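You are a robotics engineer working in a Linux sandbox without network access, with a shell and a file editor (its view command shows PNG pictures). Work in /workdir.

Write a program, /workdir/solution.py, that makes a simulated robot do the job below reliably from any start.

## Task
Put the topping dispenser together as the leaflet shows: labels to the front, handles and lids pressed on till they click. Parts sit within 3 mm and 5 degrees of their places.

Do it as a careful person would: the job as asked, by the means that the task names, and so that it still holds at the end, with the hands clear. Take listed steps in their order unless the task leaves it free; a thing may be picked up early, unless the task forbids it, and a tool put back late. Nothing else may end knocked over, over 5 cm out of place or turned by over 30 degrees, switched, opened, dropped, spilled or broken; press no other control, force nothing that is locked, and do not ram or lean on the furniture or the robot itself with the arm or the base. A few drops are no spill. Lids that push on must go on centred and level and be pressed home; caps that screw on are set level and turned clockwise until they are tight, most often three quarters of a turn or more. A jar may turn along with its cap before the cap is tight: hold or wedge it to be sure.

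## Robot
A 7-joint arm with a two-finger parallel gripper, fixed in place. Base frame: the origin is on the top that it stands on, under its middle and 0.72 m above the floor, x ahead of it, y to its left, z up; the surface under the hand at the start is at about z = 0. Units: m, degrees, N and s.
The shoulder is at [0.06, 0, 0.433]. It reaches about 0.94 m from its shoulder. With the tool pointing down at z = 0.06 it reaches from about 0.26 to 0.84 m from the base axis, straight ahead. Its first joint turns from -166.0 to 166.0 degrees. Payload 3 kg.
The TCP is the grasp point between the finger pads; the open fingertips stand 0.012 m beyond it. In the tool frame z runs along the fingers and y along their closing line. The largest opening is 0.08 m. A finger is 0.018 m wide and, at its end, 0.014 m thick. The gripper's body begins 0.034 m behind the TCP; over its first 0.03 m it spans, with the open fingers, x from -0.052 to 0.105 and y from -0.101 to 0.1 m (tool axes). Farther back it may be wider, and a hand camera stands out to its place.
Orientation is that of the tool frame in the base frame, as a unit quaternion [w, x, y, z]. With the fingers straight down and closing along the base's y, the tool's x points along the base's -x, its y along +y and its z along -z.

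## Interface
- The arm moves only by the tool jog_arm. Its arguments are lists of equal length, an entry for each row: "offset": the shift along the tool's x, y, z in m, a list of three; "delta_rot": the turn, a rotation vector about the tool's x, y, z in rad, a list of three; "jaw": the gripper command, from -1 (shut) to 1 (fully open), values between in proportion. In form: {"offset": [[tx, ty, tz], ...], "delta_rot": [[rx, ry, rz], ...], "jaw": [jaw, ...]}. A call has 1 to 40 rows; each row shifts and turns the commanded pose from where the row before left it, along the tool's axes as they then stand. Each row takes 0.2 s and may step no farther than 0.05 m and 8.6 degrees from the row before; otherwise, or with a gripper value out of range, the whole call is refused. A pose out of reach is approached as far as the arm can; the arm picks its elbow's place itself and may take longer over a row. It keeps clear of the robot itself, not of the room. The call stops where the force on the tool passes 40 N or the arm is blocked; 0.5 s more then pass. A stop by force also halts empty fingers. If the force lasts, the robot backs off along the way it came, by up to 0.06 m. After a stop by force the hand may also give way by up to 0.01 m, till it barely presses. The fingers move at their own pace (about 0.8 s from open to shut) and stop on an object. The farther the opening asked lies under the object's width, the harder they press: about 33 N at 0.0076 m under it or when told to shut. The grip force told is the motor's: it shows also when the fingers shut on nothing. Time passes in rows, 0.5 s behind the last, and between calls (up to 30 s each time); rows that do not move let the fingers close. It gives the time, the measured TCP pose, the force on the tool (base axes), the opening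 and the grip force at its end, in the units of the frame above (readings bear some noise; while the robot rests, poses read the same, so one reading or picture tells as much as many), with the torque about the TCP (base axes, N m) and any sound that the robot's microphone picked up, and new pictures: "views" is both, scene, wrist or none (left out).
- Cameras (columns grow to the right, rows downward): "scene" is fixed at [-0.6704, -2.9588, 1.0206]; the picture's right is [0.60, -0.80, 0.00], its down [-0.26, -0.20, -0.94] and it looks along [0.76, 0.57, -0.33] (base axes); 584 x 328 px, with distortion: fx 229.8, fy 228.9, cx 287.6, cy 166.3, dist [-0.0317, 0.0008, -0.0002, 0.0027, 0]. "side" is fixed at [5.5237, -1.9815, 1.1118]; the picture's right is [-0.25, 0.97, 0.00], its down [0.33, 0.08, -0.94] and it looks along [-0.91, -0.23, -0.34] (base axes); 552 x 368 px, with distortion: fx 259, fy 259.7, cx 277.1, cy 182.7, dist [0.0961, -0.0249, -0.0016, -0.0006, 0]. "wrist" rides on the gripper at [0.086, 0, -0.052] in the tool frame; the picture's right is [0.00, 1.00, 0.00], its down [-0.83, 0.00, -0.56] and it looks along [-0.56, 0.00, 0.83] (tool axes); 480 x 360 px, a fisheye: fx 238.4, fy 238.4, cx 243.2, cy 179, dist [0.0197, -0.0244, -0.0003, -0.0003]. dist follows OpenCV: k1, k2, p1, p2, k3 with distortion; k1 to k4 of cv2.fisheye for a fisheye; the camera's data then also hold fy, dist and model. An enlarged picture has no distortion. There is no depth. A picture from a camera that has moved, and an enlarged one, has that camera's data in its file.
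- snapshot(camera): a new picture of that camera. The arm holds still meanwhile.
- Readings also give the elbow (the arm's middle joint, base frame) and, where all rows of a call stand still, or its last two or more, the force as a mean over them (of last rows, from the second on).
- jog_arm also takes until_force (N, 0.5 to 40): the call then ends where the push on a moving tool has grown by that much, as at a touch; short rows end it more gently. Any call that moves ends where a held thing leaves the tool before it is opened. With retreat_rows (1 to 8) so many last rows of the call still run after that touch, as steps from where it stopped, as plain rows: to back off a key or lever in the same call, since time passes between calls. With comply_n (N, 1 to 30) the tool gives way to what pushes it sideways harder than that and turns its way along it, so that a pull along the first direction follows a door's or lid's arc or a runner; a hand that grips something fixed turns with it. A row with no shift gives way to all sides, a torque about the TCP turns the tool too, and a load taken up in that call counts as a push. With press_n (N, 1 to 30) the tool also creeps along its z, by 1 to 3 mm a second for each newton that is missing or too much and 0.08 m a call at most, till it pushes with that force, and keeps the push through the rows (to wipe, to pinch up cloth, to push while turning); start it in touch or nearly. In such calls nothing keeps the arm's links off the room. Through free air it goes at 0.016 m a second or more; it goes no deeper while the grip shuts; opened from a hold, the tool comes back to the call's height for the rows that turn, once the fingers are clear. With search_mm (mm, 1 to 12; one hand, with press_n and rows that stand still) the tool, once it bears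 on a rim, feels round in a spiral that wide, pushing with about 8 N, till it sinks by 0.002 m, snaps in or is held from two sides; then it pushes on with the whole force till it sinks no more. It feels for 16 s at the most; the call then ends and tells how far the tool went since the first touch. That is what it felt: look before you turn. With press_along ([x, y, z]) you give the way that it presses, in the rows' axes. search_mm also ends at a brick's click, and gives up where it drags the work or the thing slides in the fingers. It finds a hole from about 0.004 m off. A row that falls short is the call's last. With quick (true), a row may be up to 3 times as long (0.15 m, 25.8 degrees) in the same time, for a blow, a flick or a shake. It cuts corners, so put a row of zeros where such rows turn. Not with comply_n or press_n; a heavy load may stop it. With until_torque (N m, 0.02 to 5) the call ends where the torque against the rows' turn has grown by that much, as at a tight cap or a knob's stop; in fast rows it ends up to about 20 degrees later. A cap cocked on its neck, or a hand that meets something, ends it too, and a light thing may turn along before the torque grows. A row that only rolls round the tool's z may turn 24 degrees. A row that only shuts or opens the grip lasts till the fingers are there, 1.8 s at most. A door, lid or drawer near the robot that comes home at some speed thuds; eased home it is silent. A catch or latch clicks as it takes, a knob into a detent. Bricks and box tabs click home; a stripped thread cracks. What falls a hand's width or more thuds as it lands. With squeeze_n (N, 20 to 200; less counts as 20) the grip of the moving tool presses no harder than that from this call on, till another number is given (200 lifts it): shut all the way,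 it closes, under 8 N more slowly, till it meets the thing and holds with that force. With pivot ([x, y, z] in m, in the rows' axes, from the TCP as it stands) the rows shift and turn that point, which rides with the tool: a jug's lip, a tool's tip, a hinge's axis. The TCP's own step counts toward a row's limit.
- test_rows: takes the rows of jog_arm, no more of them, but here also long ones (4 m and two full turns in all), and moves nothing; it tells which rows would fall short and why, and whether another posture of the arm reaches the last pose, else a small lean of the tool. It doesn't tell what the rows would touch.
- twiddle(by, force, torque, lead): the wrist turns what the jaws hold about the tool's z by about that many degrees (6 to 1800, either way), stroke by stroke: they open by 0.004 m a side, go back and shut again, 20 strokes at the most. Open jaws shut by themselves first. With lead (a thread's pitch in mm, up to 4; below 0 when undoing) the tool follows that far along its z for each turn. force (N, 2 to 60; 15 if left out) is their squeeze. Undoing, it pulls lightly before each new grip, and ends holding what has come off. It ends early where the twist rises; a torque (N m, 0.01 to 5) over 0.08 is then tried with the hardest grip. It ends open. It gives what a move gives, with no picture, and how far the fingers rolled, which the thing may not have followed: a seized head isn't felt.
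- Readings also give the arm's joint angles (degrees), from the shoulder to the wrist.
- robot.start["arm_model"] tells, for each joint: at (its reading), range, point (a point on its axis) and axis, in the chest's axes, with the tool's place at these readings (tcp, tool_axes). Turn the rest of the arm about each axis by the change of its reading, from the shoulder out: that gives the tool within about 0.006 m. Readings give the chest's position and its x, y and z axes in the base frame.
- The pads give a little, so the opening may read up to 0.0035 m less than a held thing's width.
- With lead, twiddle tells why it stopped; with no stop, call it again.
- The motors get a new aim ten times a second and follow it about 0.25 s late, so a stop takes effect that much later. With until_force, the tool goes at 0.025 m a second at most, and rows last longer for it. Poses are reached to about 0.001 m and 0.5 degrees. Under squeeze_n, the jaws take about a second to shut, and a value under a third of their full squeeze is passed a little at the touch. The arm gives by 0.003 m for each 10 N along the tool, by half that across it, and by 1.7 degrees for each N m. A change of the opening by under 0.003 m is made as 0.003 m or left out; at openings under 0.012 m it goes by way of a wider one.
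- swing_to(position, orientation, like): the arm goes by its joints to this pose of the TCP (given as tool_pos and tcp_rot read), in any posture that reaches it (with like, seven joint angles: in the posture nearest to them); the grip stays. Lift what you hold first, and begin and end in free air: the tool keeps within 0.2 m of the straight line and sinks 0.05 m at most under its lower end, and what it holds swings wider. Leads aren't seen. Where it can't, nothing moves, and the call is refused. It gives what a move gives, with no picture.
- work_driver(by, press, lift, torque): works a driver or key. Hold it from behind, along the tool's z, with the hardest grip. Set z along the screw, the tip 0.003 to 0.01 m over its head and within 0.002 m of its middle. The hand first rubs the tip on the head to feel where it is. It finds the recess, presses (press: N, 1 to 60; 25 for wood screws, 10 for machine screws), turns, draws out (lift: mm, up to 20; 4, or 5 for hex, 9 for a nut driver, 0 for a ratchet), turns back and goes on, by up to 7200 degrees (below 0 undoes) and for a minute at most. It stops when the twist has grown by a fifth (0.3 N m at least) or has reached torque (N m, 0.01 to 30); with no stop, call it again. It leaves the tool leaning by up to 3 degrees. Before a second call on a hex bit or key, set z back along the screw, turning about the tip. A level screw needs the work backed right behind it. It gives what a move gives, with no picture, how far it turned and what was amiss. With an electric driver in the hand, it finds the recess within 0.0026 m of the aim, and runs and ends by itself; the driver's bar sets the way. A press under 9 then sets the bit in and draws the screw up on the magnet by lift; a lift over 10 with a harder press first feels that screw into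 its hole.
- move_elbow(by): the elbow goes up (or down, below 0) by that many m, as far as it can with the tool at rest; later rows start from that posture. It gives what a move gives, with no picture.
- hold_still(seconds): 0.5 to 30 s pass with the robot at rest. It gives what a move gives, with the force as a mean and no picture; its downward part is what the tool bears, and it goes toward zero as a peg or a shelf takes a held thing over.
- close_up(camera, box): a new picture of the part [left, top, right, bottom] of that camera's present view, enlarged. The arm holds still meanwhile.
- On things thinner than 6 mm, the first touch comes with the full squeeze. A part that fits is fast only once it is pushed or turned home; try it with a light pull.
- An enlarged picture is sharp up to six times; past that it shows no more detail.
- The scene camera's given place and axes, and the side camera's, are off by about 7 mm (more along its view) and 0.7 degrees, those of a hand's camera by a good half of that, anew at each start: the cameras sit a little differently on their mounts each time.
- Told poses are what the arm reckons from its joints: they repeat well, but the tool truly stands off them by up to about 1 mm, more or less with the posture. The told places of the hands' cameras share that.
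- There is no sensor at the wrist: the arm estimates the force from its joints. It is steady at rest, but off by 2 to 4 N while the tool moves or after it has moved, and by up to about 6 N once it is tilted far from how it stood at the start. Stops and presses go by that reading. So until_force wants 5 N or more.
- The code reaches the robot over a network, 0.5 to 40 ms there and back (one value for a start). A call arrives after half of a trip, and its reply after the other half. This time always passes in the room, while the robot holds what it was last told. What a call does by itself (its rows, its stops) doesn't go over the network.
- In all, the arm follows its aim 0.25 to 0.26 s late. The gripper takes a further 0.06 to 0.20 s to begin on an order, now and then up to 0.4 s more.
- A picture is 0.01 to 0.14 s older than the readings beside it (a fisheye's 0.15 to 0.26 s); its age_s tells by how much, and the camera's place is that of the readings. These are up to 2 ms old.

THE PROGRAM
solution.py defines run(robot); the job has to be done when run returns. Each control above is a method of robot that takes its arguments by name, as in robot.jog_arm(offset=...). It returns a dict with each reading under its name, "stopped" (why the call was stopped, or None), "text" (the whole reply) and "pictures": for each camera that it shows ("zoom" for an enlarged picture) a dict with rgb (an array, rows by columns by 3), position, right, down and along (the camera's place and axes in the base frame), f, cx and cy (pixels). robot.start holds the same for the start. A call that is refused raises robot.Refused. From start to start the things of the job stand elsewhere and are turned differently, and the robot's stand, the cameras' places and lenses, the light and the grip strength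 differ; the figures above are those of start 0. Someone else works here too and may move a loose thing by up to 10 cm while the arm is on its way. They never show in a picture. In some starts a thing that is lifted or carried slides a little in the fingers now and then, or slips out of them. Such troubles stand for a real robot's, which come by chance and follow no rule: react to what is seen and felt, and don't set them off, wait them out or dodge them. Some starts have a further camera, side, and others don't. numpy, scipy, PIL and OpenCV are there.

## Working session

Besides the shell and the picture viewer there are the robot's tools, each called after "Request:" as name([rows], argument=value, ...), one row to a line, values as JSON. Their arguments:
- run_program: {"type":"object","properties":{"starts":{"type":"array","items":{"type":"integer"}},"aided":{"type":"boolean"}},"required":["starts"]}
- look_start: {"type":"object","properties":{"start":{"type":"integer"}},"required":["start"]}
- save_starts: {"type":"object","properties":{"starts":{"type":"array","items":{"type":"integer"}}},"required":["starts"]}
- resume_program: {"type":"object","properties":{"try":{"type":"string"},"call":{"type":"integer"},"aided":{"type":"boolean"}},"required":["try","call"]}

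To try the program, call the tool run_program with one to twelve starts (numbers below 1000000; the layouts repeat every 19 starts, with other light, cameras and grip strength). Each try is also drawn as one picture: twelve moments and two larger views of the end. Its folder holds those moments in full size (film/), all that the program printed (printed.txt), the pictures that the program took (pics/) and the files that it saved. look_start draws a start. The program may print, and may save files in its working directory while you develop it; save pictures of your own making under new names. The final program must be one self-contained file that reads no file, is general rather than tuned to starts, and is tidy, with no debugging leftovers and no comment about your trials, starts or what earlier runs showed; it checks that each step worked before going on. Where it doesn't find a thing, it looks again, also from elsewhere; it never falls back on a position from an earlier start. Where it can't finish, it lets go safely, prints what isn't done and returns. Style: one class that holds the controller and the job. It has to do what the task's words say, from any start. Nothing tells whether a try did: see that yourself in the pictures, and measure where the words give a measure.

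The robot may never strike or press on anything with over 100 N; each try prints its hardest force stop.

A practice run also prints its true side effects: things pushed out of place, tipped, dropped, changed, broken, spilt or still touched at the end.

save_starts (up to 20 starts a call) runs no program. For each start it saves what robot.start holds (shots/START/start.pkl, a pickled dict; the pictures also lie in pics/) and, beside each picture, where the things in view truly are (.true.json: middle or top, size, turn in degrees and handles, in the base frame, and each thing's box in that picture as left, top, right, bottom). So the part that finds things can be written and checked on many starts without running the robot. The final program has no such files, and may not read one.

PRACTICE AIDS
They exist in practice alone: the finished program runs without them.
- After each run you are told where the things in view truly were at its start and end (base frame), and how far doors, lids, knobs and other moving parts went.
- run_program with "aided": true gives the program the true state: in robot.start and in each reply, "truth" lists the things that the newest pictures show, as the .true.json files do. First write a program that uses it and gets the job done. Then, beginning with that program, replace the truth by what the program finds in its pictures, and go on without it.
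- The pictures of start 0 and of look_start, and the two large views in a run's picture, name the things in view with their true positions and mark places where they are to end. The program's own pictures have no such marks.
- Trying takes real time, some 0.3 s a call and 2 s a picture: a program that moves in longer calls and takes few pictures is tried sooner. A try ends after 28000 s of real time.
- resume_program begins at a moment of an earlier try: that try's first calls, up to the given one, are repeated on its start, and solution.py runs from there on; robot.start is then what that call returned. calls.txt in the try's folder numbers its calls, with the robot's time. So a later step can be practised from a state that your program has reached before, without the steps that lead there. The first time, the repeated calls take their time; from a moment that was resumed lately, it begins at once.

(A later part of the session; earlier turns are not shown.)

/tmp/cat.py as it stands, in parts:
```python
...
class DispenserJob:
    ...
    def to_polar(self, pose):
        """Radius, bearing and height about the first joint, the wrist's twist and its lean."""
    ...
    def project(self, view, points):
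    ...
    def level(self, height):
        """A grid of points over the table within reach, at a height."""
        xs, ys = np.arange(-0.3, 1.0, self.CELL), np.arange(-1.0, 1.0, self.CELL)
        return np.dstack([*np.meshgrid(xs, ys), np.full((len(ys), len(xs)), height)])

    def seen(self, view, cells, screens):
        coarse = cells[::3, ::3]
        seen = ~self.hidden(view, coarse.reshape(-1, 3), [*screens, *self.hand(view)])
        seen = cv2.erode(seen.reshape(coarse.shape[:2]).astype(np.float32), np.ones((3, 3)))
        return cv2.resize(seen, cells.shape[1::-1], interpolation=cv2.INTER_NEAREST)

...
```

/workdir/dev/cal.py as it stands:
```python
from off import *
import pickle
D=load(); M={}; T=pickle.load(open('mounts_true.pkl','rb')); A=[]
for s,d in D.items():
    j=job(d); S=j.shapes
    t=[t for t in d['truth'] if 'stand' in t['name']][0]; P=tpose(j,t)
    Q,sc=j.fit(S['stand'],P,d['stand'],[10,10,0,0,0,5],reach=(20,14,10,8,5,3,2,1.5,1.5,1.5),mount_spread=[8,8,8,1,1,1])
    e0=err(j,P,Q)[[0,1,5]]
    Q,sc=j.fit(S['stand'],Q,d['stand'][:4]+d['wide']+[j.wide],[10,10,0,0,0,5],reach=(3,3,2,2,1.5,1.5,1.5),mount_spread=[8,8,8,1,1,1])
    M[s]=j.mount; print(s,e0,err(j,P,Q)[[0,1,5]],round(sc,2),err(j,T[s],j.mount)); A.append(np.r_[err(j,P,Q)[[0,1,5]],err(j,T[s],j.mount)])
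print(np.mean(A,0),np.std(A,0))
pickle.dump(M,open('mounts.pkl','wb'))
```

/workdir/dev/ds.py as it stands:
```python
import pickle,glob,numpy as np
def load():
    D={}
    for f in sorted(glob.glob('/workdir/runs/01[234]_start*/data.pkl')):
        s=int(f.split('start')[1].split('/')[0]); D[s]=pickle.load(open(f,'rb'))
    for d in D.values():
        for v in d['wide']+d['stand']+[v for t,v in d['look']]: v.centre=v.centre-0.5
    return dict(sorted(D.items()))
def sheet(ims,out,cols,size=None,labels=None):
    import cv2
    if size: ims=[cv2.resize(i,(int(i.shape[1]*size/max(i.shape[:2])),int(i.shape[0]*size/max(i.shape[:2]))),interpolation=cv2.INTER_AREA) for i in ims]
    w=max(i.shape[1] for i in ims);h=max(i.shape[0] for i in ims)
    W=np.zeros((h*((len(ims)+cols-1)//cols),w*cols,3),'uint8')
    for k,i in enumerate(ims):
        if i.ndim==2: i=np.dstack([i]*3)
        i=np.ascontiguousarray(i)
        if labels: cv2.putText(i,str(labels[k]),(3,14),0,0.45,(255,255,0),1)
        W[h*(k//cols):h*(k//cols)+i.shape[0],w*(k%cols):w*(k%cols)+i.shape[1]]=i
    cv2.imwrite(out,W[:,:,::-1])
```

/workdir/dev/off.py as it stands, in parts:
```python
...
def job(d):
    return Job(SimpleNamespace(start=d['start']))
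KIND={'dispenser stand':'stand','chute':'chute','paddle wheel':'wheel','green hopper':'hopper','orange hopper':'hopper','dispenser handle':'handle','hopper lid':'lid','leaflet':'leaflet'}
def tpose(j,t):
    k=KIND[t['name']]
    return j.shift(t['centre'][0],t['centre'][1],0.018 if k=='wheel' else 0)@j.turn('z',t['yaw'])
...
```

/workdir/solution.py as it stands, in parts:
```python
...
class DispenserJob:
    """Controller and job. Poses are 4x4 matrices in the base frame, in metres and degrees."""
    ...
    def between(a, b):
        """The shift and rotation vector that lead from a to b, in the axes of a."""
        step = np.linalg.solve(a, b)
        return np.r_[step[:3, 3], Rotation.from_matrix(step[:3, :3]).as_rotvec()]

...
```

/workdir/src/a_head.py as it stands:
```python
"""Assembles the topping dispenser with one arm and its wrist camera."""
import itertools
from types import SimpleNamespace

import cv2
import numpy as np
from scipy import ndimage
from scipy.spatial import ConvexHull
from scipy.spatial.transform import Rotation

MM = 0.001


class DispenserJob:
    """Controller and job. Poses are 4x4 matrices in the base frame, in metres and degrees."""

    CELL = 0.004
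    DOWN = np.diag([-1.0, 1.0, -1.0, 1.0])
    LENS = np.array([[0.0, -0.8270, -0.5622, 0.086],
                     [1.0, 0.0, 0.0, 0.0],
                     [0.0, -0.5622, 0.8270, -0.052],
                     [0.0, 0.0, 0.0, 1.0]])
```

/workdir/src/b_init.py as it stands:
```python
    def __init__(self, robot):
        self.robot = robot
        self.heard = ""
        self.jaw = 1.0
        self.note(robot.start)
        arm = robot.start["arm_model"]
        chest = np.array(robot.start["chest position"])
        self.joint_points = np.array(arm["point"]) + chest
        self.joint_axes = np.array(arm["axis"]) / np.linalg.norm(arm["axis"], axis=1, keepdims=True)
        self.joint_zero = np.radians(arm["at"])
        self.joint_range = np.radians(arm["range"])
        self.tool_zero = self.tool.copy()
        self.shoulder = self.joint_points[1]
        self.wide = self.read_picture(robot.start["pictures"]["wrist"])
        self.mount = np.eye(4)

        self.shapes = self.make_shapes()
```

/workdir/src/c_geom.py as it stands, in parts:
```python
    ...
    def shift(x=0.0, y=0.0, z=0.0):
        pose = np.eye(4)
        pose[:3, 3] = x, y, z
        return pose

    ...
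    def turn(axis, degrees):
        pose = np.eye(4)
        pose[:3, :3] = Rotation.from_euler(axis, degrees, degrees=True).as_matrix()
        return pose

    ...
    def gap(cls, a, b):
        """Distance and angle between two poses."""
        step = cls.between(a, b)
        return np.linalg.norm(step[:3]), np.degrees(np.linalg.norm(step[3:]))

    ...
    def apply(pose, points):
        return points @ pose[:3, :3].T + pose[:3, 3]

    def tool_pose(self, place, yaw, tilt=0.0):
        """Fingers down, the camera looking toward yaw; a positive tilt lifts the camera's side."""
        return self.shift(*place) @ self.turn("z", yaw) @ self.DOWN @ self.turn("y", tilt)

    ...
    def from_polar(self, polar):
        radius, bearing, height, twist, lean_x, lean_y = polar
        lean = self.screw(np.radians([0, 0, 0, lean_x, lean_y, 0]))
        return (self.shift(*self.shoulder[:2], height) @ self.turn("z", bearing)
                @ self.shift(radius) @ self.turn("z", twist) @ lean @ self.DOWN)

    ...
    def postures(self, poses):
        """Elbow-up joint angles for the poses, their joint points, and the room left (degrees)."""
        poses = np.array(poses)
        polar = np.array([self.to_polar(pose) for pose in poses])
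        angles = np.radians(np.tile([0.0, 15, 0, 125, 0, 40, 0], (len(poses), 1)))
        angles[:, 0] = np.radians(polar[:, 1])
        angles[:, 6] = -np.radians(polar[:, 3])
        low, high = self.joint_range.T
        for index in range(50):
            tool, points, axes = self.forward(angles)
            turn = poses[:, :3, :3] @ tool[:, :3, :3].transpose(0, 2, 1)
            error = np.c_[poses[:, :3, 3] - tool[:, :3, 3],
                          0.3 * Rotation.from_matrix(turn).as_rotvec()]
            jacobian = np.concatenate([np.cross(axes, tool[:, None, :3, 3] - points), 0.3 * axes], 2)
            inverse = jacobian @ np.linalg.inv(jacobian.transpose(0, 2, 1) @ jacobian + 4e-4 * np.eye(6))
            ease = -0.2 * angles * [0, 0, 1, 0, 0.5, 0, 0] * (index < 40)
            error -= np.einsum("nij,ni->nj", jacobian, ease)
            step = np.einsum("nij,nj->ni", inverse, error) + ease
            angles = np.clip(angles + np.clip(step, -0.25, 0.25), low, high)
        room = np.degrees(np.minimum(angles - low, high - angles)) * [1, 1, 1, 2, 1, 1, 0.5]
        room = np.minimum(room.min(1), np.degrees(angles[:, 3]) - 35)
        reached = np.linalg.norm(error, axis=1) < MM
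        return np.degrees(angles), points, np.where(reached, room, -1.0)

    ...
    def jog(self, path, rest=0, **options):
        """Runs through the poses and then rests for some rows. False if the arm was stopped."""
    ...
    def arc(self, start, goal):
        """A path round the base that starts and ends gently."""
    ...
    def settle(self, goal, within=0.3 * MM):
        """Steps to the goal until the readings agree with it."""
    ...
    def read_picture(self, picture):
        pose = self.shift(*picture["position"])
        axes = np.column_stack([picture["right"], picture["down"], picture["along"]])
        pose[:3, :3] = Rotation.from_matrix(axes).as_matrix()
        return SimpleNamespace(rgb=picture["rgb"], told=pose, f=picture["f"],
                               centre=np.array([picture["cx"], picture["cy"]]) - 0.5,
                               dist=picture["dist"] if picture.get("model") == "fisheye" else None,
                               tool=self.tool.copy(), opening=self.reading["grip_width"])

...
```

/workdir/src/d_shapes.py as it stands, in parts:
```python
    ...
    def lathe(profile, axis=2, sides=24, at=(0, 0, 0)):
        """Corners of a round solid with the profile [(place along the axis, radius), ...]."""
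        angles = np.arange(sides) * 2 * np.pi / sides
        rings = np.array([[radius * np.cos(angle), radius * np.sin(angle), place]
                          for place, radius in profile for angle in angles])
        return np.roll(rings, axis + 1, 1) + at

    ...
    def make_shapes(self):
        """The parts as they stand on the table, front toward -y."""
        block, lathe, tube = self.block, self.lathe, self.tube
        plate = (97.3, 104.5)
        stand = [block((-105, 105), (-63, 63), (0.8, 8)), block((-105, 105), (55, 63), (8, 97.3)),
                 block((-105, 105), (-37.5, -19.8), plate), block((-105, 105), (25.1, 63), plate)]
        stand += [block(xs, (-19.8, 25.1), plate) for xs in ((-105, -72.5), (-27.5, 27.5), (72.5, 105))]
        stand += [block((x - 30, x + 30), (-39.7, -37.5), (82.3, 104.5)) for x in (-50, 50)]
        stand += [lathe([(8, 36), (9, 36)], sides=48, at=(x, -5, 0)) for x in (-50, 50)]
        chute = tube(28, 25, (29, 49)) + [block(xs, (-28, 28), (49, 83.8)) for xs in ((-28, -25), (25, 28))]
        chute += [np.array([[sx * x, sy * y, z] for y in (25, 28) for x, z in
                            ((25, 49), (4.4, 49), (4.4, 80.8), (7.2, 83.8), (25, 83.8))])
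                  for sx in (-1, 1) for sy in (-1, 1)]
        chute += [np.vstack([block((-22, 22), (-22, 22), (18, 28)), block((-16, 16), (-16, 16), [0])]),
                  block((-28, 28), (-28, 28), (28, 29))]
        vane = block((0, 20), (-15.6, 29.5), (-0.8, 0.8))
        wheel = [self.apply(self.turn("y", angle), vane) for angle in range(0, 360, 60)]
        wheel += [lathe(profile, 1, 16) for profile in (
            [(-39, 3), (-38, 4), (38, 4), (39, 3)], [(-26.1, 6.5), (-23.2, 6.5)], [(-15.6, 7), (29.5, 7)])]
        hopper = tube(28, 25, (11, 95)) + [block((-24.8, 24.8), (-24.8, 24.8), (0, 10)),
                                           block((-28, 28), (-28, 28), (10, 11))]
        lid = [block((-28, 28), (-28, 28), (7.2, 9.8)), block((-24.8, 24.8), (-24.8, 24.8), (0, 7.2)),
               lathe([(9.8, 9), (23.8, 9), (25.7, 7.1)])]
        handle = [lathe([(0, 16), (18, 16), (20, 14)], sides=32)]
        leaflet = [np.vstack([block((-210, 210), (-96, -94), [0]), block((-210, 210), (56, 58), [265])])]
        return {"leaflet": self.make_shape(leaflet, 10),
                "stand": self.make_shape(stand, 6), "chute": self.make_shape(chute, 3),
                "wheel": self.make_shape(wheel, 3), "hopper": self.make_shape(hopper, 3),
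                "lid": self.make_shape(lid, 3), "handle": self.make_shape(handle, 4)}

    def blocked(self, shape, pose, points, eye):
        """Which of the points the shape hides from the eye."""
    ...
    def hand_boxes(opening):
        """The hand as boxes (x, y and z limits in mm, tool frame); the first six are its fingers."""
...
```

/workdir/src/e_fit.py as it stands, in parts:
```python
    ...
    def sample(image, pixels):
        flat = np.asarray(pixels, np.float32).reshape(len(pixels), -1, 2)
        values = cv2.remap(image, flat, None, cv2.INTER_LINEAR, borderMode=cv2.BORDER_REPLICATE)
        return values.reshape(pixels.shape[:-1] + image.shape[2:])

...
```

```bash
cd /workdir/dev; cat > t9.py <<'EOF'
from off import *
import pickle
D=load(); M=pickle.load(open('mounts.pkl','rb')); ims=[]
for s,d in D.items():
    j=job(d); print(s,j.shoulder,j.to_polar(j.tool)[:4])
for s,z in ((0,0.1),(9,0.1),(12,0.1),(15,0.1),(0,0.0),(9,0.0)):
    d=D[s]; j=job(d); j.mount=M[s]; c=j.level(z); acc=0; n=0
    for v in d['wide']:
        w=j.seen(v,c,[])[...,None]; acc=acc+w*j.sample(v.rgb,j.project(v,c)); n=n+w
    im=(255*(acc/np.maximum(n,1)/255)**0.6).astype('uint8')
    im[::25,:,0]=255; im[:,::25,0]=255
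    for t in d['truth']: cv2.circle(im,(int((t['centre'][0]+.3)/.004),int((t['centre'][1]+1)/.004)),2,(0,0,255),-1)
    cv2.circle(im,(75,250),3,(255,255,0),-1)
    ims.append(cv2.resize(im[::-1],None,fx=1.6,fy=1.6))
sheet(ims,'../pics/a.png',3)
EOF
python3 t9.py
```

```text
0 [ 0.06 -0.    0.43] [  0.43 -18.6    0.34  18.6 ]
1 [0.06 0.   0.43] [  0.51 -42.33   0.31  42.33]
2 [0.06 0.   0.43] [  0.43  13.25   0.38 -13.25]
3 [ 0.06 -0.    0.43] [  0.4   63.03   0.36 -63.03]
4 [0.06 0.   0.43] [  0.41  67.49   0.37 -67.61]
5 [0.06 0.   0.43] [  0.46  79.22   0.33 -79.11]
6 [ 0.06 -0.    0.43] [  0.37  21.17   0.3  -21.17]
7 [0.06 0.   0.43] [  0.47  15.84   0.32 -15.84]
8 [0.06 0.   0.43] [  0.51  79.67   0.38 -79.67]
9 [0.06 0.   0.43] [  0.38  61.52   0.33 -61.4 ]
10 [0.06 0.   0.43] [  0.37  77.78   0.34 -77.78]
11 [0.06 0.   0.43] [  0.37 -12.57   0.38  12.69]
12 [0.06 0.   0.43] [  0.4  -62.96   0.3   62.96]
13 [ 0.06 -0.    0.43] [ 0.43  9.51  0.32 -9.51]
14 [0.06 0.   0.43] [  0.43  13.12   0.36 -13.  ]
15 [0.06 0.   0.43] [ 0.43  1.12  0.32 -1.12]
16 [0.06 0.   0.43] [ 0.5   1.9   0.29 -1.9 ]
17 [0.06 0.   0.43] [  0.39  12.17   0.35 -12.05]
18 [ 0.06 -0.    0.43] [  0.38  81.37   0.35 -81.26]
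```

View /workdir/pics/a.png

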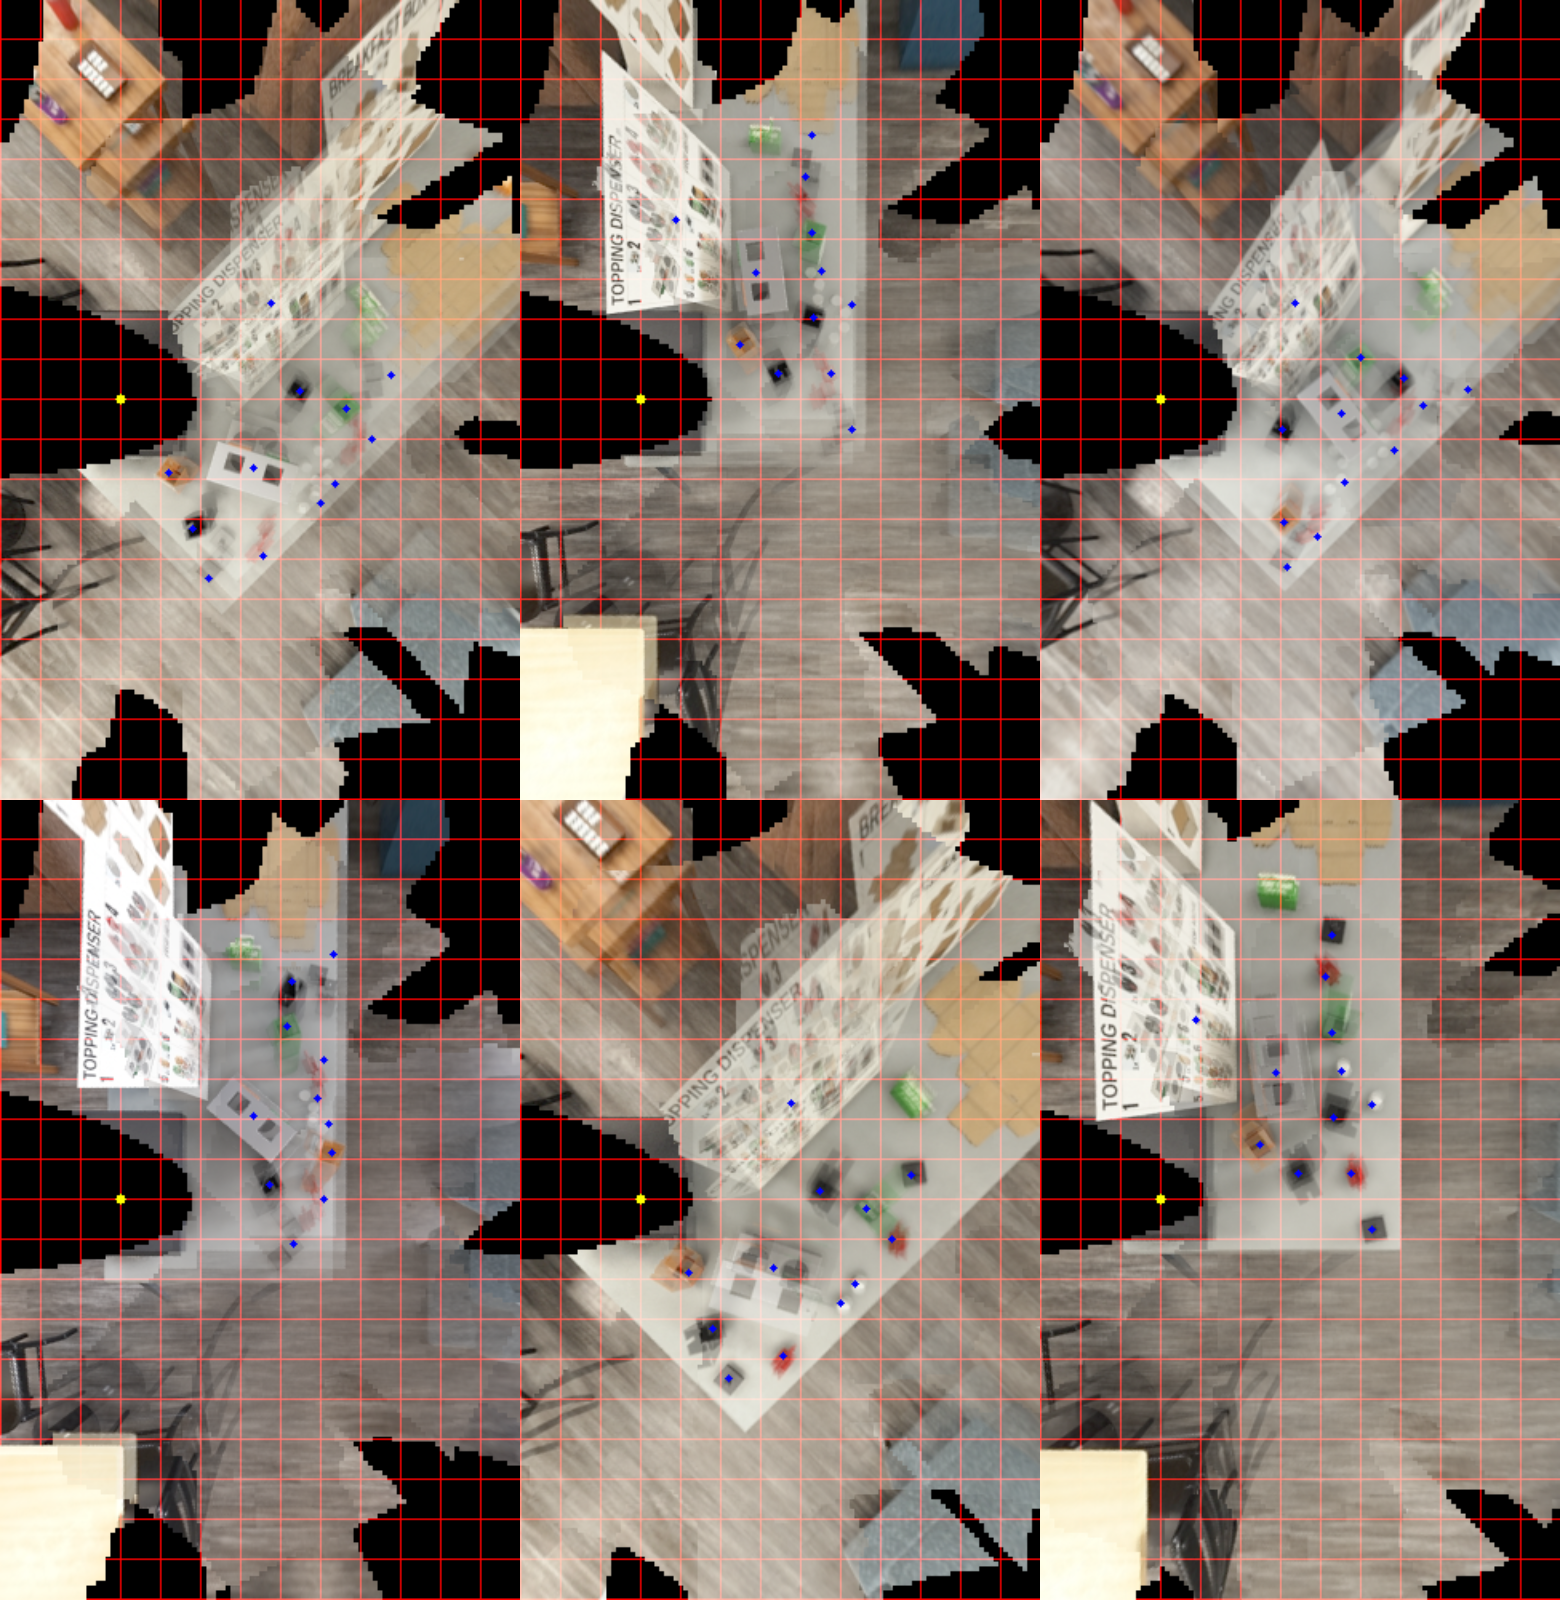

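```bash
cd /workdir
python3 - <<'EOF'
s=open('src/d_shapes.py').read()
s=s.replace("handle = [lathe([(0, 16), (18, 16), (20, 14)], sides=32)]","handle = [lathe([(-9.9, 14), (-8, 16.1), (9.9, 16.1)], 1, 32)]")
s=s.replace('"""The parts as they stand on the table, front toward -y."""','"""The things, turned as in the finished dispenser, whose front is toward -y."""')
open('src/d_shapes.py','w').write(s)

s=open('src/c_geom.py').read()
s=s.replace('''"""Elbow-up joint angles for the poses, their joint points, and the room left (degrees)."""''','''"""Elbow-up joint points and axes for the poses, and the room left to the limits (degrees)."""''')
s=s.replace("return np.degrees(angles), points, np.where(reached, room, -1.0)","return points, axes, np.where(reached, room, -1.0)")
open('src/c_geom.py','w').write(s)

s=open('src/a_head.py').read()
s+='''    # Boxes round each kind of thing: x, y and z limits in mm, and a turn about x in degrees.
    BOUNDS = {
        "stand": [(-105, 105, -40, 63, 0, 105, 0), (-105, 105, -63, 63, 0, 9, 0)],
        "leaflet": [(-212, 212, -86, -76, -48, 260, -30), (-212, 212, 0, 97, 0, 160, 0)],
        "robot": [(-200, 70, -115, 115, 0, 100, 0), (-110, 90, -90, 90, 100, 520, 0)],
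        "chute": [(-28, 28, -28, 28, 28, 84, 0), (-22, 22, -22, 22, 0, 28, 0)],
        "wheel": [(-20, 20, -16, 30, -18, 18, 0), (-6, 6, -39, 39, -6, 6, 0)],
        "handle": [(-16, 16, -10, 10, -16, 16, 0)],
        "hopper": [(-28, 28, -28, 28, 0, 95, 0)],
        "lid": [(-28, 28, -28, 28, 0, 10, 0), (-9, 9, -9, 9, 10, 26, 0)],
    }
    # For each part, in the leaflet's order: what it goes onto, its place there (mm), the way in, how
    # far it goes in (mm), and the axis and step (degrees) of the turns that leave it the same.
    PARTS = {
        "chute": SimpleNamespace(onto="stand", place=(0, 2.65, 77), way=(0, 0, -1), depth=28, twins=("z", 180)),
        "wheel": SimpleNamespace(onto="chute", place=(0, -7, 53), way=(0, 0, -1), depth=49, twins=("y", 60)),
        "handle": SimpleNamespace(onto="wheel", place=(0, -36.3, 0), way=(0, 1, 0), depth=13, twins=("y", 360)),
        "hopper": SimpleNamespace(onto="chute", place=(0, 0, 74), way=(0, 0, -1), depth=10, twins=("z", 360)),
        "lid": SimpleNamespace(onto="hopper", place=(0, 0, 88.5), way=(0, 0, -1), depth=6.5, twins=("z", 90)),
    }
    WANTED = [("chute", "black")] * 2 + [("hopper", "green"), ("hopper", "orange")] + [
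        ("wheel", "red"), ("lid", "black"), ("handle", "white")] * 2
'''
open('src/a_head.py','w').write(s)
s=open('src/b_init.py').read()
s+='''        self.stand = None
        self.things = [self.thing("robot", None, self.shift(*self.shoulder[:2]))]
        self.held = None
        self.grip = None

    @staticmethod
    def thing(kind, colour, pose):
        return SimpleNamespace(kind=kind, colour=colour, pose=pose, slot=None)
'''
open('src/b_init.py','w').write(s)
EOF
cat > src/g_plan.py <<'EOF'

    # -------------------------------------------------------------- clearance

    def boxes(self, kind, poses):
        """Centres, axes (as rows) and half sizes of the boxes round a thing, for each of the poses."""
        rows = np.array(self.BOUNDS[kind], float)
        limits = rows[:, :6].reshape(-1, 3, 2) * MM
        frames = np.array([self.turn("x", row[6]) @ self.shift(*box.mean(1)) for row, box in zip(rows, limits)])
        return self.placed_boxes(np.asarray(poses)[:, None] @ frames, np.diff(limits)[..., 0] / 2)

    @staticmethod
    def placed_boxes(frames, halves):
        centres = frames[..., :3, 3]
        return centres, frames[..., :3, :3].swapaxes(-1, -2), np.broadcast_to(halves, centres.shape)

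    @staticmethod
    def separation(a, b):
        """For each row of boxes in a, at least how far it is from the one row of boxes in b."""
        (centres, axes, halves), (others, other_axes, other_halves) = a, (part[0] for part in b)
        offsets = others - centres[:, :, None]
        gaps = (np.linalg.norm(offsets, axis=3) - np.linalg.norm(halves, axis=2)[..., None]
                - np.linalg.norm(other_halves, axis=1))
        row, box, other = np.nonzero(gaps < 0.04)
        own, their = axes[row, box], other_axes[other]
        tests = np.concatenate([own, their, np.cross(own[:, :, None], their[:, None]).reshape(-1, 9, 3)], 1)
        sizes = np.linalg.norm(tests, axis=2)
        spans = (np.abs(tests @ offsets[row, box, other, :, None])
                 - np.abs(tests @ own.swapaxes(1, 2)) @ halves[row, box, :, None]
                 - np.abs(tests @ their.swapaxes(1, 2)) @ other_halves[other, :, None])[..., 0]
        gaps[row, box, other] = np.where(sizes > 0.01, spans / np.maximum(sizes, 0.01), -1).max(1, initial=-1)
        return gaps.min((1, 2))

    def obstacles(self, things):
        parts = [self.boxes(thing.kind, [thing.pose]) for thing in things]
        return [np.concatenate(column, 1) for column in zip(*parts)]

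    @staticmethod
    def lowest(boxes):
        centres, axes, halves = boxes
        return (centres[..., 2] - (np.abs(axes[..., 2]) * halves).sum(-1)).min(1)

    def hand_at(self, poses, opening, first=0):
        limits = self.hand_boxes(opening)[first:] * MM
        frames = np.array([self.shift(*box.mean(1)) for box in limits])
        return self.placed_boxes(np.asarray(poses)[:, None] @ frames, np.diff(limits)[..., 0] / 2)

    def clearance(self, poses, opening, skip=None):
        """How far the hand and forearm stay from all things but one, and the room left in the joints."""
        points, axes, room = self.postures(poses)
        wrist, across = points[:, 5], axes[:, 5]
        forearm = points[:, 3] - wrist
        forearm -= across * (forearm * across).sum(1, keepdims=True)
        forearm /= np.linalg.norm(forearm, axis=1, keepdims=True)
        frame = np.stack([across, forearm, np.cross(across, forearm)], 1)
        arm = (np.stack([wrist, wrist + 0.2 * forearm], 1), np.stack([frame, frame], 1),
               np.broadcast_to([[0.1, 0.05, 0.05], [0.08, 0.15, 0.06]], (len(wrist), 2, 3)))
        things = [thing for thing in self.things if thing is not skip and thing is not self.held]
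        gaps = self.separation(self.hand_at(poses, opening), self.obstacles(things))
        if len(things) > 1:
            gaps = np.minimum(gaps, self.separation(arm, self.obstacles(things[1:])))
        return gaps, room

    # ----------------------------------------------------------------- travel

    def route(self, goal):
        """The lowest path to the goal that passes over everything, or None."""
        a, b = self.to_polar(self.tool), self.to_polar(goal)
        distance, angle = self.gap(self.tool, goal)
        others = self.obstacles([thing for thing in self.things if thing is not self.held])
        for extra, radii in itertools.product(np.arange(0, 0.4, 0.04), ((0, 1), (0.34, 0.62))):
            vias = [self.from_polar([np.clip(end[0], *radii), end[1], max(a[2], b[2]) + extra, *end[3:]])
                    for end in (a, b)]
            legs = [self.arc(*ends) for ends in zip([self.tool, *vias], [*vias, goal])]
            path = [self.tool, *legs[0], *legs[1], *legs[2]]
            gaps, room = self.clearance(path, self.reading["grip_width"])
            low = self.lowest(self.hand_at(legs[1], 0.08)).min()
            if self.held:
                load = self.boxes(self.held.kind, np.array(path) @ self.grip)
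                gaps = np.minimum(gaps, self.separation(load, others))
                low = min(low, self.lowest(load)[len(legs[0]):-len(legs[2])].min())
            need = np.full(len(path), 0.025)
            need[:len(legs[0]) + 1] = min(0.025, gaps[0] - 3 * MM)
            need[-len(legs[2]) - 1:] = min(0.025, gaps[-1] - 3 * MM)
            if (gaps > need).all() and room[1:].min() > 0 and (low > 0.12 or (distance < 0.04 and angle < 12)):
                return path[1:]
        return None

    def travel(self, goal, within=2 * MM):
        """Goes to the goal through free air. False if there is no way or the arm was stopped."""
        path = self.route(goal)
        if path is None: print("NO ROUTE", self.to_polar(self.tool), self.to_polar(goal))  #D
        return path is not None and self.jog(path, rest=3) and self.settle(goal, within)

    def screens(self, *skip):
        """The shapes and poses of what may hide other things."""
        return [(self.shapes[thing.kind], thing.pose) for thing in self.things[1:]
                if not any(thing is other for other in skip)]

    def aim(self, target, yaw, tilt, distance):
        """The tool pose from which the camera looks at the target."""
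        camera = self.tool_pose((0, 0, 0), yaw, tilt) @ self.LENS
        return self.tool_pose(target - camera[:3, 3] - distance * camera[:3, 2], yaw, tilt)

    def face(self, target, distance, yaw=None, tilt=12, skip=None):
        """Brings the camera to where it sees the target, looking about toward yaw if that is given."""
        now = self.to_polar(self.tool)
        options = np.array(list(itertools.product(range(0, 360, 20), (-10, 0, 12, 25, 40), (1, 1.3, 1.7))))
        poses = [self.aim(target, option[0], option[1], option[2] * distance) for option in options]
        gaps, room = self.clearance(poses, 0.08)
        twists = np.array([self.to_polar(pose)[3] for pose in poses])
        turns = np.abs(twists - now[3]) / 6 if yaw is None else np.abs((options[:, 0] - yaw + 180) % 360 - 180)
        costs = turns + np.abs(options[:, 1] - tilt) + 40 * options[:, 2] + 2 * np.maximum(0, 20 - room)
        usable = (gaps > 0.035) & (room > 5) & (self.lowest(self.hand_at(poses, 0.08)) > 0.125)
        near = target + 0.02 * np.vstack([np.eye(3), -np.eye(3)[:2]])
        for index in np.flatnonzero(usable)[np.argsort(costs[usable])][:40]:
            eye = (poses[index] @ self.LENS)[:3, 3]
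            if not any(self.blocked(*screen, near, eye).any() for screen in self.screens(skip)):
                if self.travel(poses[index]):
                    return True
        return False

    # ----------------------------------------------------------------- grasps

    def twins(self, kind):
        axis, step = self.PARTS[kind].twins
        return [self.turn(axis, angle) for angle in range(0, 360, step)]

    def grasps(self, kind, pose, tilts):
        """Ways to take a part that lies at the pose: its pose in the tool's frame, its width and the tilt."""
        if kind == "lid":
            holds = [((0, 0, 24), self.turn("z", angle)[:3, 0], 18) for angle in range(0, 180, 15)]
        elif kind == "handle":
            holds = [((0, -1, 0), self.turn("y", angle)[:3, 0], 32) for angle in range(0, 180, 15)]
        elif kind == "wheel":
            holds = [((0, -36.5, 0.5), (1, 0, 0), 8)]
        else:
            holds = [((0, 0, 70 if kind == "chute" else 80), way, 56) for way in np.eye(3)[:2]]
        found = []
        for (point, way, width), side, tilt in itertools.product(holds, (1, -1), tilts):
            way = side * pose[:3, :3] @ way
            if abs(way[2]) < 0.13:
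                lean = np.radians(abs(tilt))
                tip = (12 * np.cos(lean) + 9 * np.sin(lean)) * MM
                place = self.apply(pose, np.array(point) * MM)
                place[2] = max(place[2] + tip - 12 * MM, tip + 2.5 * MM)
                tool = self.tool_pose(place, np.degrees(np.arctan2(-way[0], way[1])), tilt)
                found.append(SimpleNamespace(grip=np.linalg.solve(tool, pose), width=width * MM, tilt=tilt))
        return found

    def strain(self, part, poses, grasps, opening, backs):
        """How awkward it is to hold the part at each pose with each grasp; infinite where it can't be."""
        tools = np.array([pose @ np.linalg.inv(grasp.grip) for pose, grasp in zip(poses, grasps)])
        own = self.separation(self.hand_at([np.linalg.inv(grasp.grip) for grasp in grasps], 0, 6),
                              self.boxes(part.kind, [np.eye(4)]))
        least = np.minimum(own, self.lowest(self.hand_at(tools, 0, 6)))
        costs = np.zeros(len(tools))
        for back in backs:
            index = np.flatnonzero((least > 2 * MM) & np.isfinite(costs))
            if len(index):
                gaps, room = self.clearance(self.shift(*back) @ tools[index], opening, part)
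                least[index] = np.minimum(least[index], gaps)
                costs[index] = np.where(room > 3, np.maximum(costs[index], 1.5 * (20 - room)), np.inf)
        return np.where(least > 2 * MM, costs + 60 * np.exp(-least / (6 * MM)), np.inf)

    def pick_strain(self, part, poses, grasps):
        return self.strain(part, poses, grasps, self.wide_open(grasps[0]), [(0, 0, up) for up in (0, 0.04, 0.08)])

    def seat_strain(self, part, goal, grasps):
        """For each grasp and each like turn of the part, the strain of setting it at the goal."""
        spec = self.PARTS[part.kind]
        way = goal[:3, :3] @ spec.way
        goals = [goal @ twin for twin in self.twins(part.kind)] if spec.twins[0] == "z" else [goal]
        backs = [(0, 0, 0), -way * (spec.depth + 15) * MM, (0, 0, 0.07)]
        costs = [self.strain(part, [pose] * len(grasps), grasps, grasps[0].width + 0.01, backs) for pose in goals]
        return np.array(costs).T, goals

    @staticmethod
    def wide_open(grasp):
        return min(0.08, grasp.width + 0.022)

    def plan_direct(self, part, goal):
        """The best grasp that takes the part from where it lies to the goal, and its cost."""
        grasps = self.grasps(part.kind, part.pose, (-30, -20, -10, 0, 10, 20, 30, 40))
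        if part.pose[2, 2] < 0.9 or not grasps:
            return None, np.inf
        costs = self.pick_strain(part, [part.pose] * len(grasps), grasps) + [abs(grasp.tilt) / 2 for grasp in grasps]
        best = np.argsort(costs)[:min(40, np.isfinite(costs).sum())]
        if len(best) == 0:
            return None, np.inf
        costs = costs[best] + self.seat_strain(part, goal, [grasps[index] for index in best])[0].min(1)
        return grasps[best[costs.argmin()]], costs.min()
EOF
cat > dev/t10.py <<'EOF'
from off import *
import pickle
D=load()
LEAF={7:(0.041,0.52,85),14:(0.033,0.474,85),16:(0.031,0.468,84),17:(0.074,0.525,93),2:(0.05,0.46,90),11:(0.03,0.46,90),13:(0.03,0.46,90),15:(0.06,0.47,90)}
def world(s):
    d=D[s]; j=job(d)
    for t in d['truth']:
        k=KIND.get(t['name'])
        if not k: continue
        P=tpose(j,t)
        if k=='handle': P=P@j.shift(z=0.01)@j.turn('x',-90)
        j.things.append(j.thing(k,t['name'].split()[0],P))
        if k=='stand': j.stand=j.things[-1]
    if not any(t.kind=='leaflet' for t in j.things): j.things.append(j.thing('leaflet',None,j.shift(*LEAF[s][:2])@j.turn('z',LEAF[s][2])))
    return j
if __name__=='__main__':
  for s in D:
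    j=world(s); placed={}; out=[]; t0=time.time()
    for k,spec in j.PARTS.items():
        for slot in (0,1):
            mate=j.stand.pose@j.shift(0.1*slot-0.05) if k=='chute' else placed[spec.onto,slot].pose
            goal=mate@j.shift(*np.array(spec.place)*MM)
            c=[t for t in j.things if t.kind==k and t.slot is None and (k!='hopper' or t.colour==('green','orange')[slot])]
            if k=='handle':
                p=c[0]; gs=j.grasps(k,j.shift(0.5,0,0.016),(-30,-20,-10,0,10,20,30)); cs=j.seat_strain(p,goal,gs)[0].min(1)+[abs(g.tilt)/2 for g in gs]; g,cost=gs[cs.argmin()],cs.min()
            else:
                pl=[j.plan_direct(p,goal) for p in c]; i=np.argmin([x[1] for x in pl]); p=c[i]; g,cost=pl[i]
            out.append('%s %s/%.0f'%(k[:2],g.tilt if g else '-',cost))
            p.pose=goal; p.slot=slot; placed[k,slot]=p
    print(s,' | '.join(out),'%.0fs'%(time.time()-t0))
EOF
cd dev; python3 t10.py
```

```text
0 ch 0/4 | ch 20/29 | wh 10/inf | wh -/inf | ha 10/32 | ha -30/inf | ho 0/5 | ho 40/inf | li 0/24 | li 10/50 3s
1 ch 10/18 | ch 0/inf | wh 20/59 | wh -/inf | ha 10/35 | ha -30/inf | ho 10/13 | ho 20/inf | li 10/30 | li 40/46 2s
2 ch 0/6 | ch 10/12 | wh 0/41 | wh -/inf | ha 0/45 | ha 0/61 | ho 0/5 | ho 30/55 | li 0/24 | li 0/24 3s
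3 ch 0/4 | ch 0/16 | wh 10/49 | wh -/inf | ha 10/32 | ha 10/32 | ho 10/13 | ho -10/20 | li 0/24 | li 20/35 3s
4 ch 0/4 | ch 0/7 | wh 10/38 | wh -10/inf | ha 10/32 | ha -10/36 | ho 0/9 | ho 0/5 | li 0/24 | li 10/30 3s
5 ch 0/4 | ch 30/42 | wh 20/86 | wh -/inf | ha 10/32 | ha 10/32 | ho 10/15 | ho 10/18 | li 0/25 | li 10/30 2s
6 ch 0/7 | ch 20/26 | wh 0/52 | wh -20/inf | ha 10/49 | ha -30/inf | ho 0/7 | ho -/inf | li 0/24 | li 10/44 2s
7 ch 0/4 | ch 30/38 | wh 10/37 | wh -/inf | ha 10/32 | ha -30/inf | ho 0/5 | ho 20/27 | li 0/24 | li -10/44 2s
8 ch 0/4 | ch 10/17 | wh 30/inf | wh 0/inf | ha -10/32 | ha -10/32 | ho 0/7 | ho 10/14 | li 10/30 | li 30/45 2s
9 ch 0/7 | ch 20/23 | wh 10/37 | wh 0/53 | ha 10/32 | ha 10/51 | ho 0/5 | ho 40/93 | li 0/24 | li 0/27 2s
10 ch 20/23 | ch 0/26 | wh 10/37 | wh 10/37 | ha 10/32 | ha 10/32 | ho 10/19 | ho 20/30 | li 10/31 | li 0/24 2s
11 ch 0/4 | ch 10/12 | wh 10/37 | wh -/inf | ha 10/32 | ha 10/32 | ho 10/13 | ho 30/51 | li 0/24 | li -10/31 3s
12 ch 0/4 | ch 10/34 | wh 0/37 | wh 10/40 | ha 10/32 | ha 10/32 | ho 0/30 | ho 0/5 | li 0/24 | li 0/24 3s
13 ch 20/23 | ch 10/17 | wh 10/39 | wh 0/47 | ha 10/32 | ha 10/32 | ho -20/25 | ho 30/40 | li 10/36 | li 0/24 3s
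14 ch 20/36 | ch 10/30 | wh -/inf | wh -/inf | ha 20/49 | ha 10/32 | ho 30/46 | ho 10/20 | li 20/38 | li 0/24 2s
15 ch 10/12 | ch 10/23 | wh 0/70 | wh -10/inf | ha 10/32 | ha 10/32 | ho 0/5 | ho 40/70 | li 0/24 | li 10/30 3s
16 ch 0/4 | ch 40/79 | wh 10/37 | wh 10/38 | ha 10/32 | ha 10/32 | ho -10/26 | ho 10/57 | li 0/24 | li 20/35 3s
17 ch 10/25 | ch 10/32 | wh 10/38 | wh -/inf | ha -10/32 | ha -10/32 | ho 10/15 | ho 30/40 | li 10/30 | li 0/24 3s
18 ch 10/17 | ch 20/24 | wh 0/inf | wh 0/inf | ha -30/inf | ha -30/inf | ho 10/18 | ho 30/55 | li 10/32 | li 10/30 3s
```

```bash
cd /workdir/dev; cat > t11.py <<'EOF'
from t10 import *
def why(j,part,poses,grasps,opening,backs):
    for pose,g in zip(poses,grasps):
        T=pose@np.linalg.inv(g.grip); row=[]
        for b in backs:
            t=j.shift(*b)@T; al=j.things; worst=[]
            for o in al:
                if o is part: continue
                j.things=[al[0],o] if o is not al[0] else [o]
                worst.append((j.separation(j.hand_at([t],opening),j.obstacles([o]))[0],o.kind))
            j.things=al; gp,room=j.clearance([t],opening,part)
            row.append('%s %.0f all %.0f room %.0f'%(min(worst)[1],min(worst)[0]*1000,gp[0]*1000,room[0]))
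        print('   tilt',g.tilt,j.to_polar(T)[[0,1,3]],'low %.0f'%(1000*j.lowest(j.hand_at([T],0,6))[0]),' | '.join(row))
for s,k in ((0,'handle'),(1,'handle'),(7,'handle'),(18,'handle'),(1,'chute')):
    j=world(s); print(s,k,j.to_polar(j.stand.pose@j.DOWN)[:4])
    ch=[t for t in j.things if t.kind=='chute']
    for slot in (0,1):
        ch[slot].pose=j.stand.pose@j.shift(0.1*slot-0.05,0.00265,0.077)
    j.things=[t for t in j.things if t.kind!='wheel']
    goal=ch[1].pose@j.shift(0,-.0433,.053) if k=='handle' else ch[1].pose
    p=[t for t in j.things if t.kind==k][-1]
    gs=j.grasps(k,j.shift(0.5,0,0.016),(-15,0,15))
    why(j,p,[goal]*len(gs),gs,gs[0].width+.01,[(0,0,0),(0,0,.07)])
for s in (3,14,17):
    j=world(s); print(s)
    for t,sl in zip([t for t in j.things if t.kind=='chute'],(0,1)): t.pose=j.stand.pose@j.shift(0.1*sl-0.05,0.00265,0.077)
    for p in [t for t in j.things if t.kind=='wheel']:
        gs=j.grasps('wheel',p.pose,(-10,10)); why(j,p,[p.pose]*len(gs),gs,.03,[(0,0,0)])
EOF
python3 t11.py
```

```text
0 handle [  0.32 -31.95   0.   194.95]
   tilt -15 [  0.27 -26.04  99.04] low 138 chute -4 all -4 room 14 | chute 27 all 27 room -1
   tilt 0 [  0.27 -26.04  99.04] low 164 chute 3 all 3 room -1 | chute 27 all 27 room -1
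   tilt 15 [  0.27 -26.04  99.04] low 157 chute 4 all 4 room 16 | chute 32 all 32 room -1
   tilt -15 [  0.27 -26.04 -80.96] low 138 chute 4 all 4 room -1 | chute 32 all 32 room -1
   tilt 0 [  0.27 -26.04 -80.96] low 164 chute 3 all 3 room -1 | chute 27 all 27 room -1
   tilt 15 [  0.27 -26.04 -80.96] low 157 chute -4 all -4 room 14 | chute 27 all 27 room -1
1 handle [  0.28 -41.57   0.   179.57]
   tilt -15 [  0.24 -31.44  79.44] low 138 chute -4 all -4 room 11 | robot 7 all 7 room -1
   tilt 0 [  0.24 -31.44  79.44] low 164 chute 3 all 3 room -1 | robot 17 all 17 room -1
   tilt 15 [  0.24 -31.44  79.44] low 157 chute 4 all 4 room 8 | robot 28 all 28 room -1
   tilt -15 [   0.24  -31.44 -100.56] low 138 chute 4 all 4 room -1 | robot 28 all 28 room -1
   tilt 0 [   0.24  -31.44 -100.56] low 164 chute 3 all 3 room -1 | robot 17 all 17 room -1
   tilt 15 [   0.24  -31.44 -100.56] low 157 chute -4 all -4 room 11 | robot 7 all 7 room -1
7 handle [  0.33  51.76   0.   206.24]
   tilt -15 [  0.27  55.04 112.96] low 138 chute -4 all -4 room 13 | chute 27 all 27 room -1
   tilt 0 [  0.27  55.04 112.96] low 164 chute 3 all 3 room -1 | chute 27 all 27 room -1
   tilt 15 [  0.27  55.04 112.96] low 157 chute 4 all 4 room 19 | chute 32 all 32 room -1
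   tilt -15 [  0.27  55.04 -67.04] low 138 chute 4 all 4 room -1 | chute 32 all 32 room -1
   tilt 0 [  0.27  55.04 -67.04] low 164 chute 3 all 3 room -1 | chute 27 all 27 room -1
   tilt 15 [  0.27  55.04 -67.04] low 157 chute -4 all -4 room 13 | chute 27 all 27 room -1
18 handle [  0.31  45.66   0.   -78.66]
   tilt -15 [  0.29  34.26 202.74] low 138 chute -4 all -4 room 10 | chute 27 all 27 room 8
   tilt 0 [  0.29  34.26 202.74] low 164 chute 3 all 3 room 3 | chute 27 all 27 room -1
   tilt 15 [  0.29  34.26 202.74] low 157 chute 4 all 4 room -1 | chute 32 all 32 room -1
   tilt -15 [ 0.29 34.26 22.74] low 138 chute 4 all 4 room -1 | chute 32 all 32 room -1
   tilt 0 [ 0.29 34.26 22.74] low 164 chute 3 all 3 room 4 | chute 27 all 27 room -1
   tilt 15 [ 0.29 34.26 22.74] low 157 chute -4 all -4 room 20 | chute 27 all 27 room 15
1 chute [  0.28 -41.57   0.   179.57]
   tilt -15 [  0.23 -42.13  90.13] low 155 robot 7 all 7 room 2 | robot 7 all 7 room -1
   tilt 0 [  0.23 -42.13  90.13] low 181 robot 7 all 7 room -1 | robot 7 all 7 room -1
   tilt 15 [  0.23 -42.13  90.13] low 174 robot 7 all 7 room 2 | robot 7 all 7 room -1
   tilt -15 [  0.23 -42.13 -89.87] low 155 robot 7 all 7 room -1 | robot 7 all 7 room -1
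   tilt 0 [  0.23 -42.13 -89.87] low 181 robot 7 all 7 room -1 | robot 7 all 7 room -1
   tilt 15 [  0.23 -42.13 -89.87] low 174 robot 7 all 7 room 2 | robot 7 all 7 room -1
   tilt -15 [  0.23 -42.13 180.13] low 155 chute -6 all -6 room 0 | stand 45 all 45 room -1
   tilt 0 [  0.23 -42.13 180.13] low 181 chute 20 all 20 room -1 | stand 44 all 44 room -1
   tilt 15 [  0.23 -42.13 180.13] low 174 robot -6 all -6 room -1 | robot -6 all -6 room -1
   tilt -15 [  0.23 -42.13   0.13] low 155 robot -13 all -13 room -1 | robot -13 all -13 room -1
   tilt 0 [  0.23 -42.13   0.13] low 181 robot 3 all 3 room -1 | robot 3 all 3 room -1
   tilt 15 [  0.23 -42.13   0.13] low 174 chute 14 all 14 room 0 | robot 15 all 15 room -1
3
   tilt -10 [ 0.52 20.8  46.2 ] low 35 stand -10 all -10 room 33
   tilt 10 [ 0.52 20.8  46.2 ] low 50 stand 9 all 9 room 52
   tilt -10 [   0.52   20.8  -133.8 ] low 35 stand 9 all 9 room -1
   tilt 10 [   0.52   20.8  -133.8 ] low 50 stand -10 all -10 room 0
   tilt -10 [ 0.57 53.62 64.38] low 35 hopper -26 all -26 room 43
   tilt 10 [ 0.57 53.62 64.38] low 50 hopper -38 all -38 room 48
   tilt -10 [   0.57   53.62 -115.62] low 35 hopper -38 all -38 room 0
   tilt 10 [   0.57   53.62 -115.62] low 50 hopper -26 all -26 room 8
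14
   tilt -10 [ 0.46  9.44 64.56] low 35 hopper -9 all -9 room 29
   tilt 10 [ 0.46  9.44 64.56] low 50 hopper -9 all -9 room 42
   tilt -10 [   0.46    9.44 -115.44] low 35 hopper -9 all -9 room 0
   tilt 10 [   0.46    9.44 -115.44] low 50 hopper -9 all -9 room 6
   tilt -10 [ 0.65 50.28 46.72] low 35 hopper -34 all -34 room 42
   tilt 10 [ 0.65 50.28 46.72] low 50 hopper -35 all -35 room 39
   tilt -10 [   0.65   50.28 -133.28] low 35 hopper -35 all -35 room -1
   tilt 10 [   0.65   50.28 -133.28] low 50 hopper -34 all -34 room 0
17
   tilt -10 [ 0.41 12.07 64.93] low 35 stand 33 all 33 room 23
   tilt 10 [ 0.41 12.07 64.93] low 50 handle 31 all 20 room 36
   tilt -10 [   0.41   12.07 -115.07] low 35 handle 15 all 7 room 0
   tilt 10 [   0.41   12.07 -115.07] low 50 stand 33 all 33 room 6
   tilt -10 [ 0.61 51.14 42.86] low 35 hopper -45 all -45 room 44
   tilt 10 [ 0.61 51.14 42.86] low 50 hopper -39 all -39 room 43
   tilt -10 [  0.61  51.14 222.86] low 35 hopper -39 all -39 room -1
   tilt 10 [  0.61  51.14 222.86] low 50 hopper -45 all -45 room -1
```

```bash
cd /workdir; cat > dev/build.py <<'EOF'
import sys,glob,re
src=''.join(open(f).read() for f in sorted(glob.glob('/workdir/src/*.py')))
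if len(sys.argv)>1:
    src+=''.join('\n\n'+open('/workdir/dev/'+a+'.py').read() for a in sys.argv[1:])
else:
    src=''.join(l for l in src.splitlines(True) if not l.rstrip().endswith('#D'))
open('/workdir/solution.py','w').write(src); compile(src,'solution.py','exec'); print(len(src.splitlines()),'lines')
EOF
cat > dev/x1.py <<'EOF'
def run(robot):
    j=DispenserJob(robot); np.set_printoptions(precision=3,suppress=True,linewidth=200)
    print(np.degrees(j.joint_range).round().tolist())
    def go(p):
        T=j.from_polar([*p,0,0]); ok=j.jog(j.arc(j.tool,T),rest=3)
        print(p,ok,np.round(j.gap(j.tool,T),4),j.reading['joint angles'],j.reading['elbow'],str(j.reading['stopped'])[:150])
    def test(p):
        T=j.from_polar([*p,0,0]); path=[j.tool]+j.arc(j.tool,T); rows=np.array([j.between(a,b) for a,b in zip(path,path[1:])])
        r=robot.test_rows(offset=rows[:,:3].tolist(),delta_rot=rows[:,3:].tolist(),jaw=[1]*len(rows)); print('TEST',p,{k:v for k,v in r.items() if k in('text','stopped')},list(r)[:6])
    go([0.4,-42,0.34,0]); test([0.23,-42,0.34,0]); go([0.3,-42,0.34,0]); go([0.26,-42,0.34,0]); go([0.23,-42,0.34,0]); go([0.23,-42,0.25,0]);go([0.23,-42,0.16,0]); go([0.23,-42,0.2,90]);
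    go([0.4,-42,0.3,0]); go([0.4,-42,0.3,0]); go([0.27,-30,0.2,100]); test([0.27,-30,0.2,210]); go([0.19,-70,0.16,0]);go([0.45,-20,0.3,0]); go([0.45,0,0.3,0])
EOF
python3 dev/build.py x1
```

```text
822 lines
```

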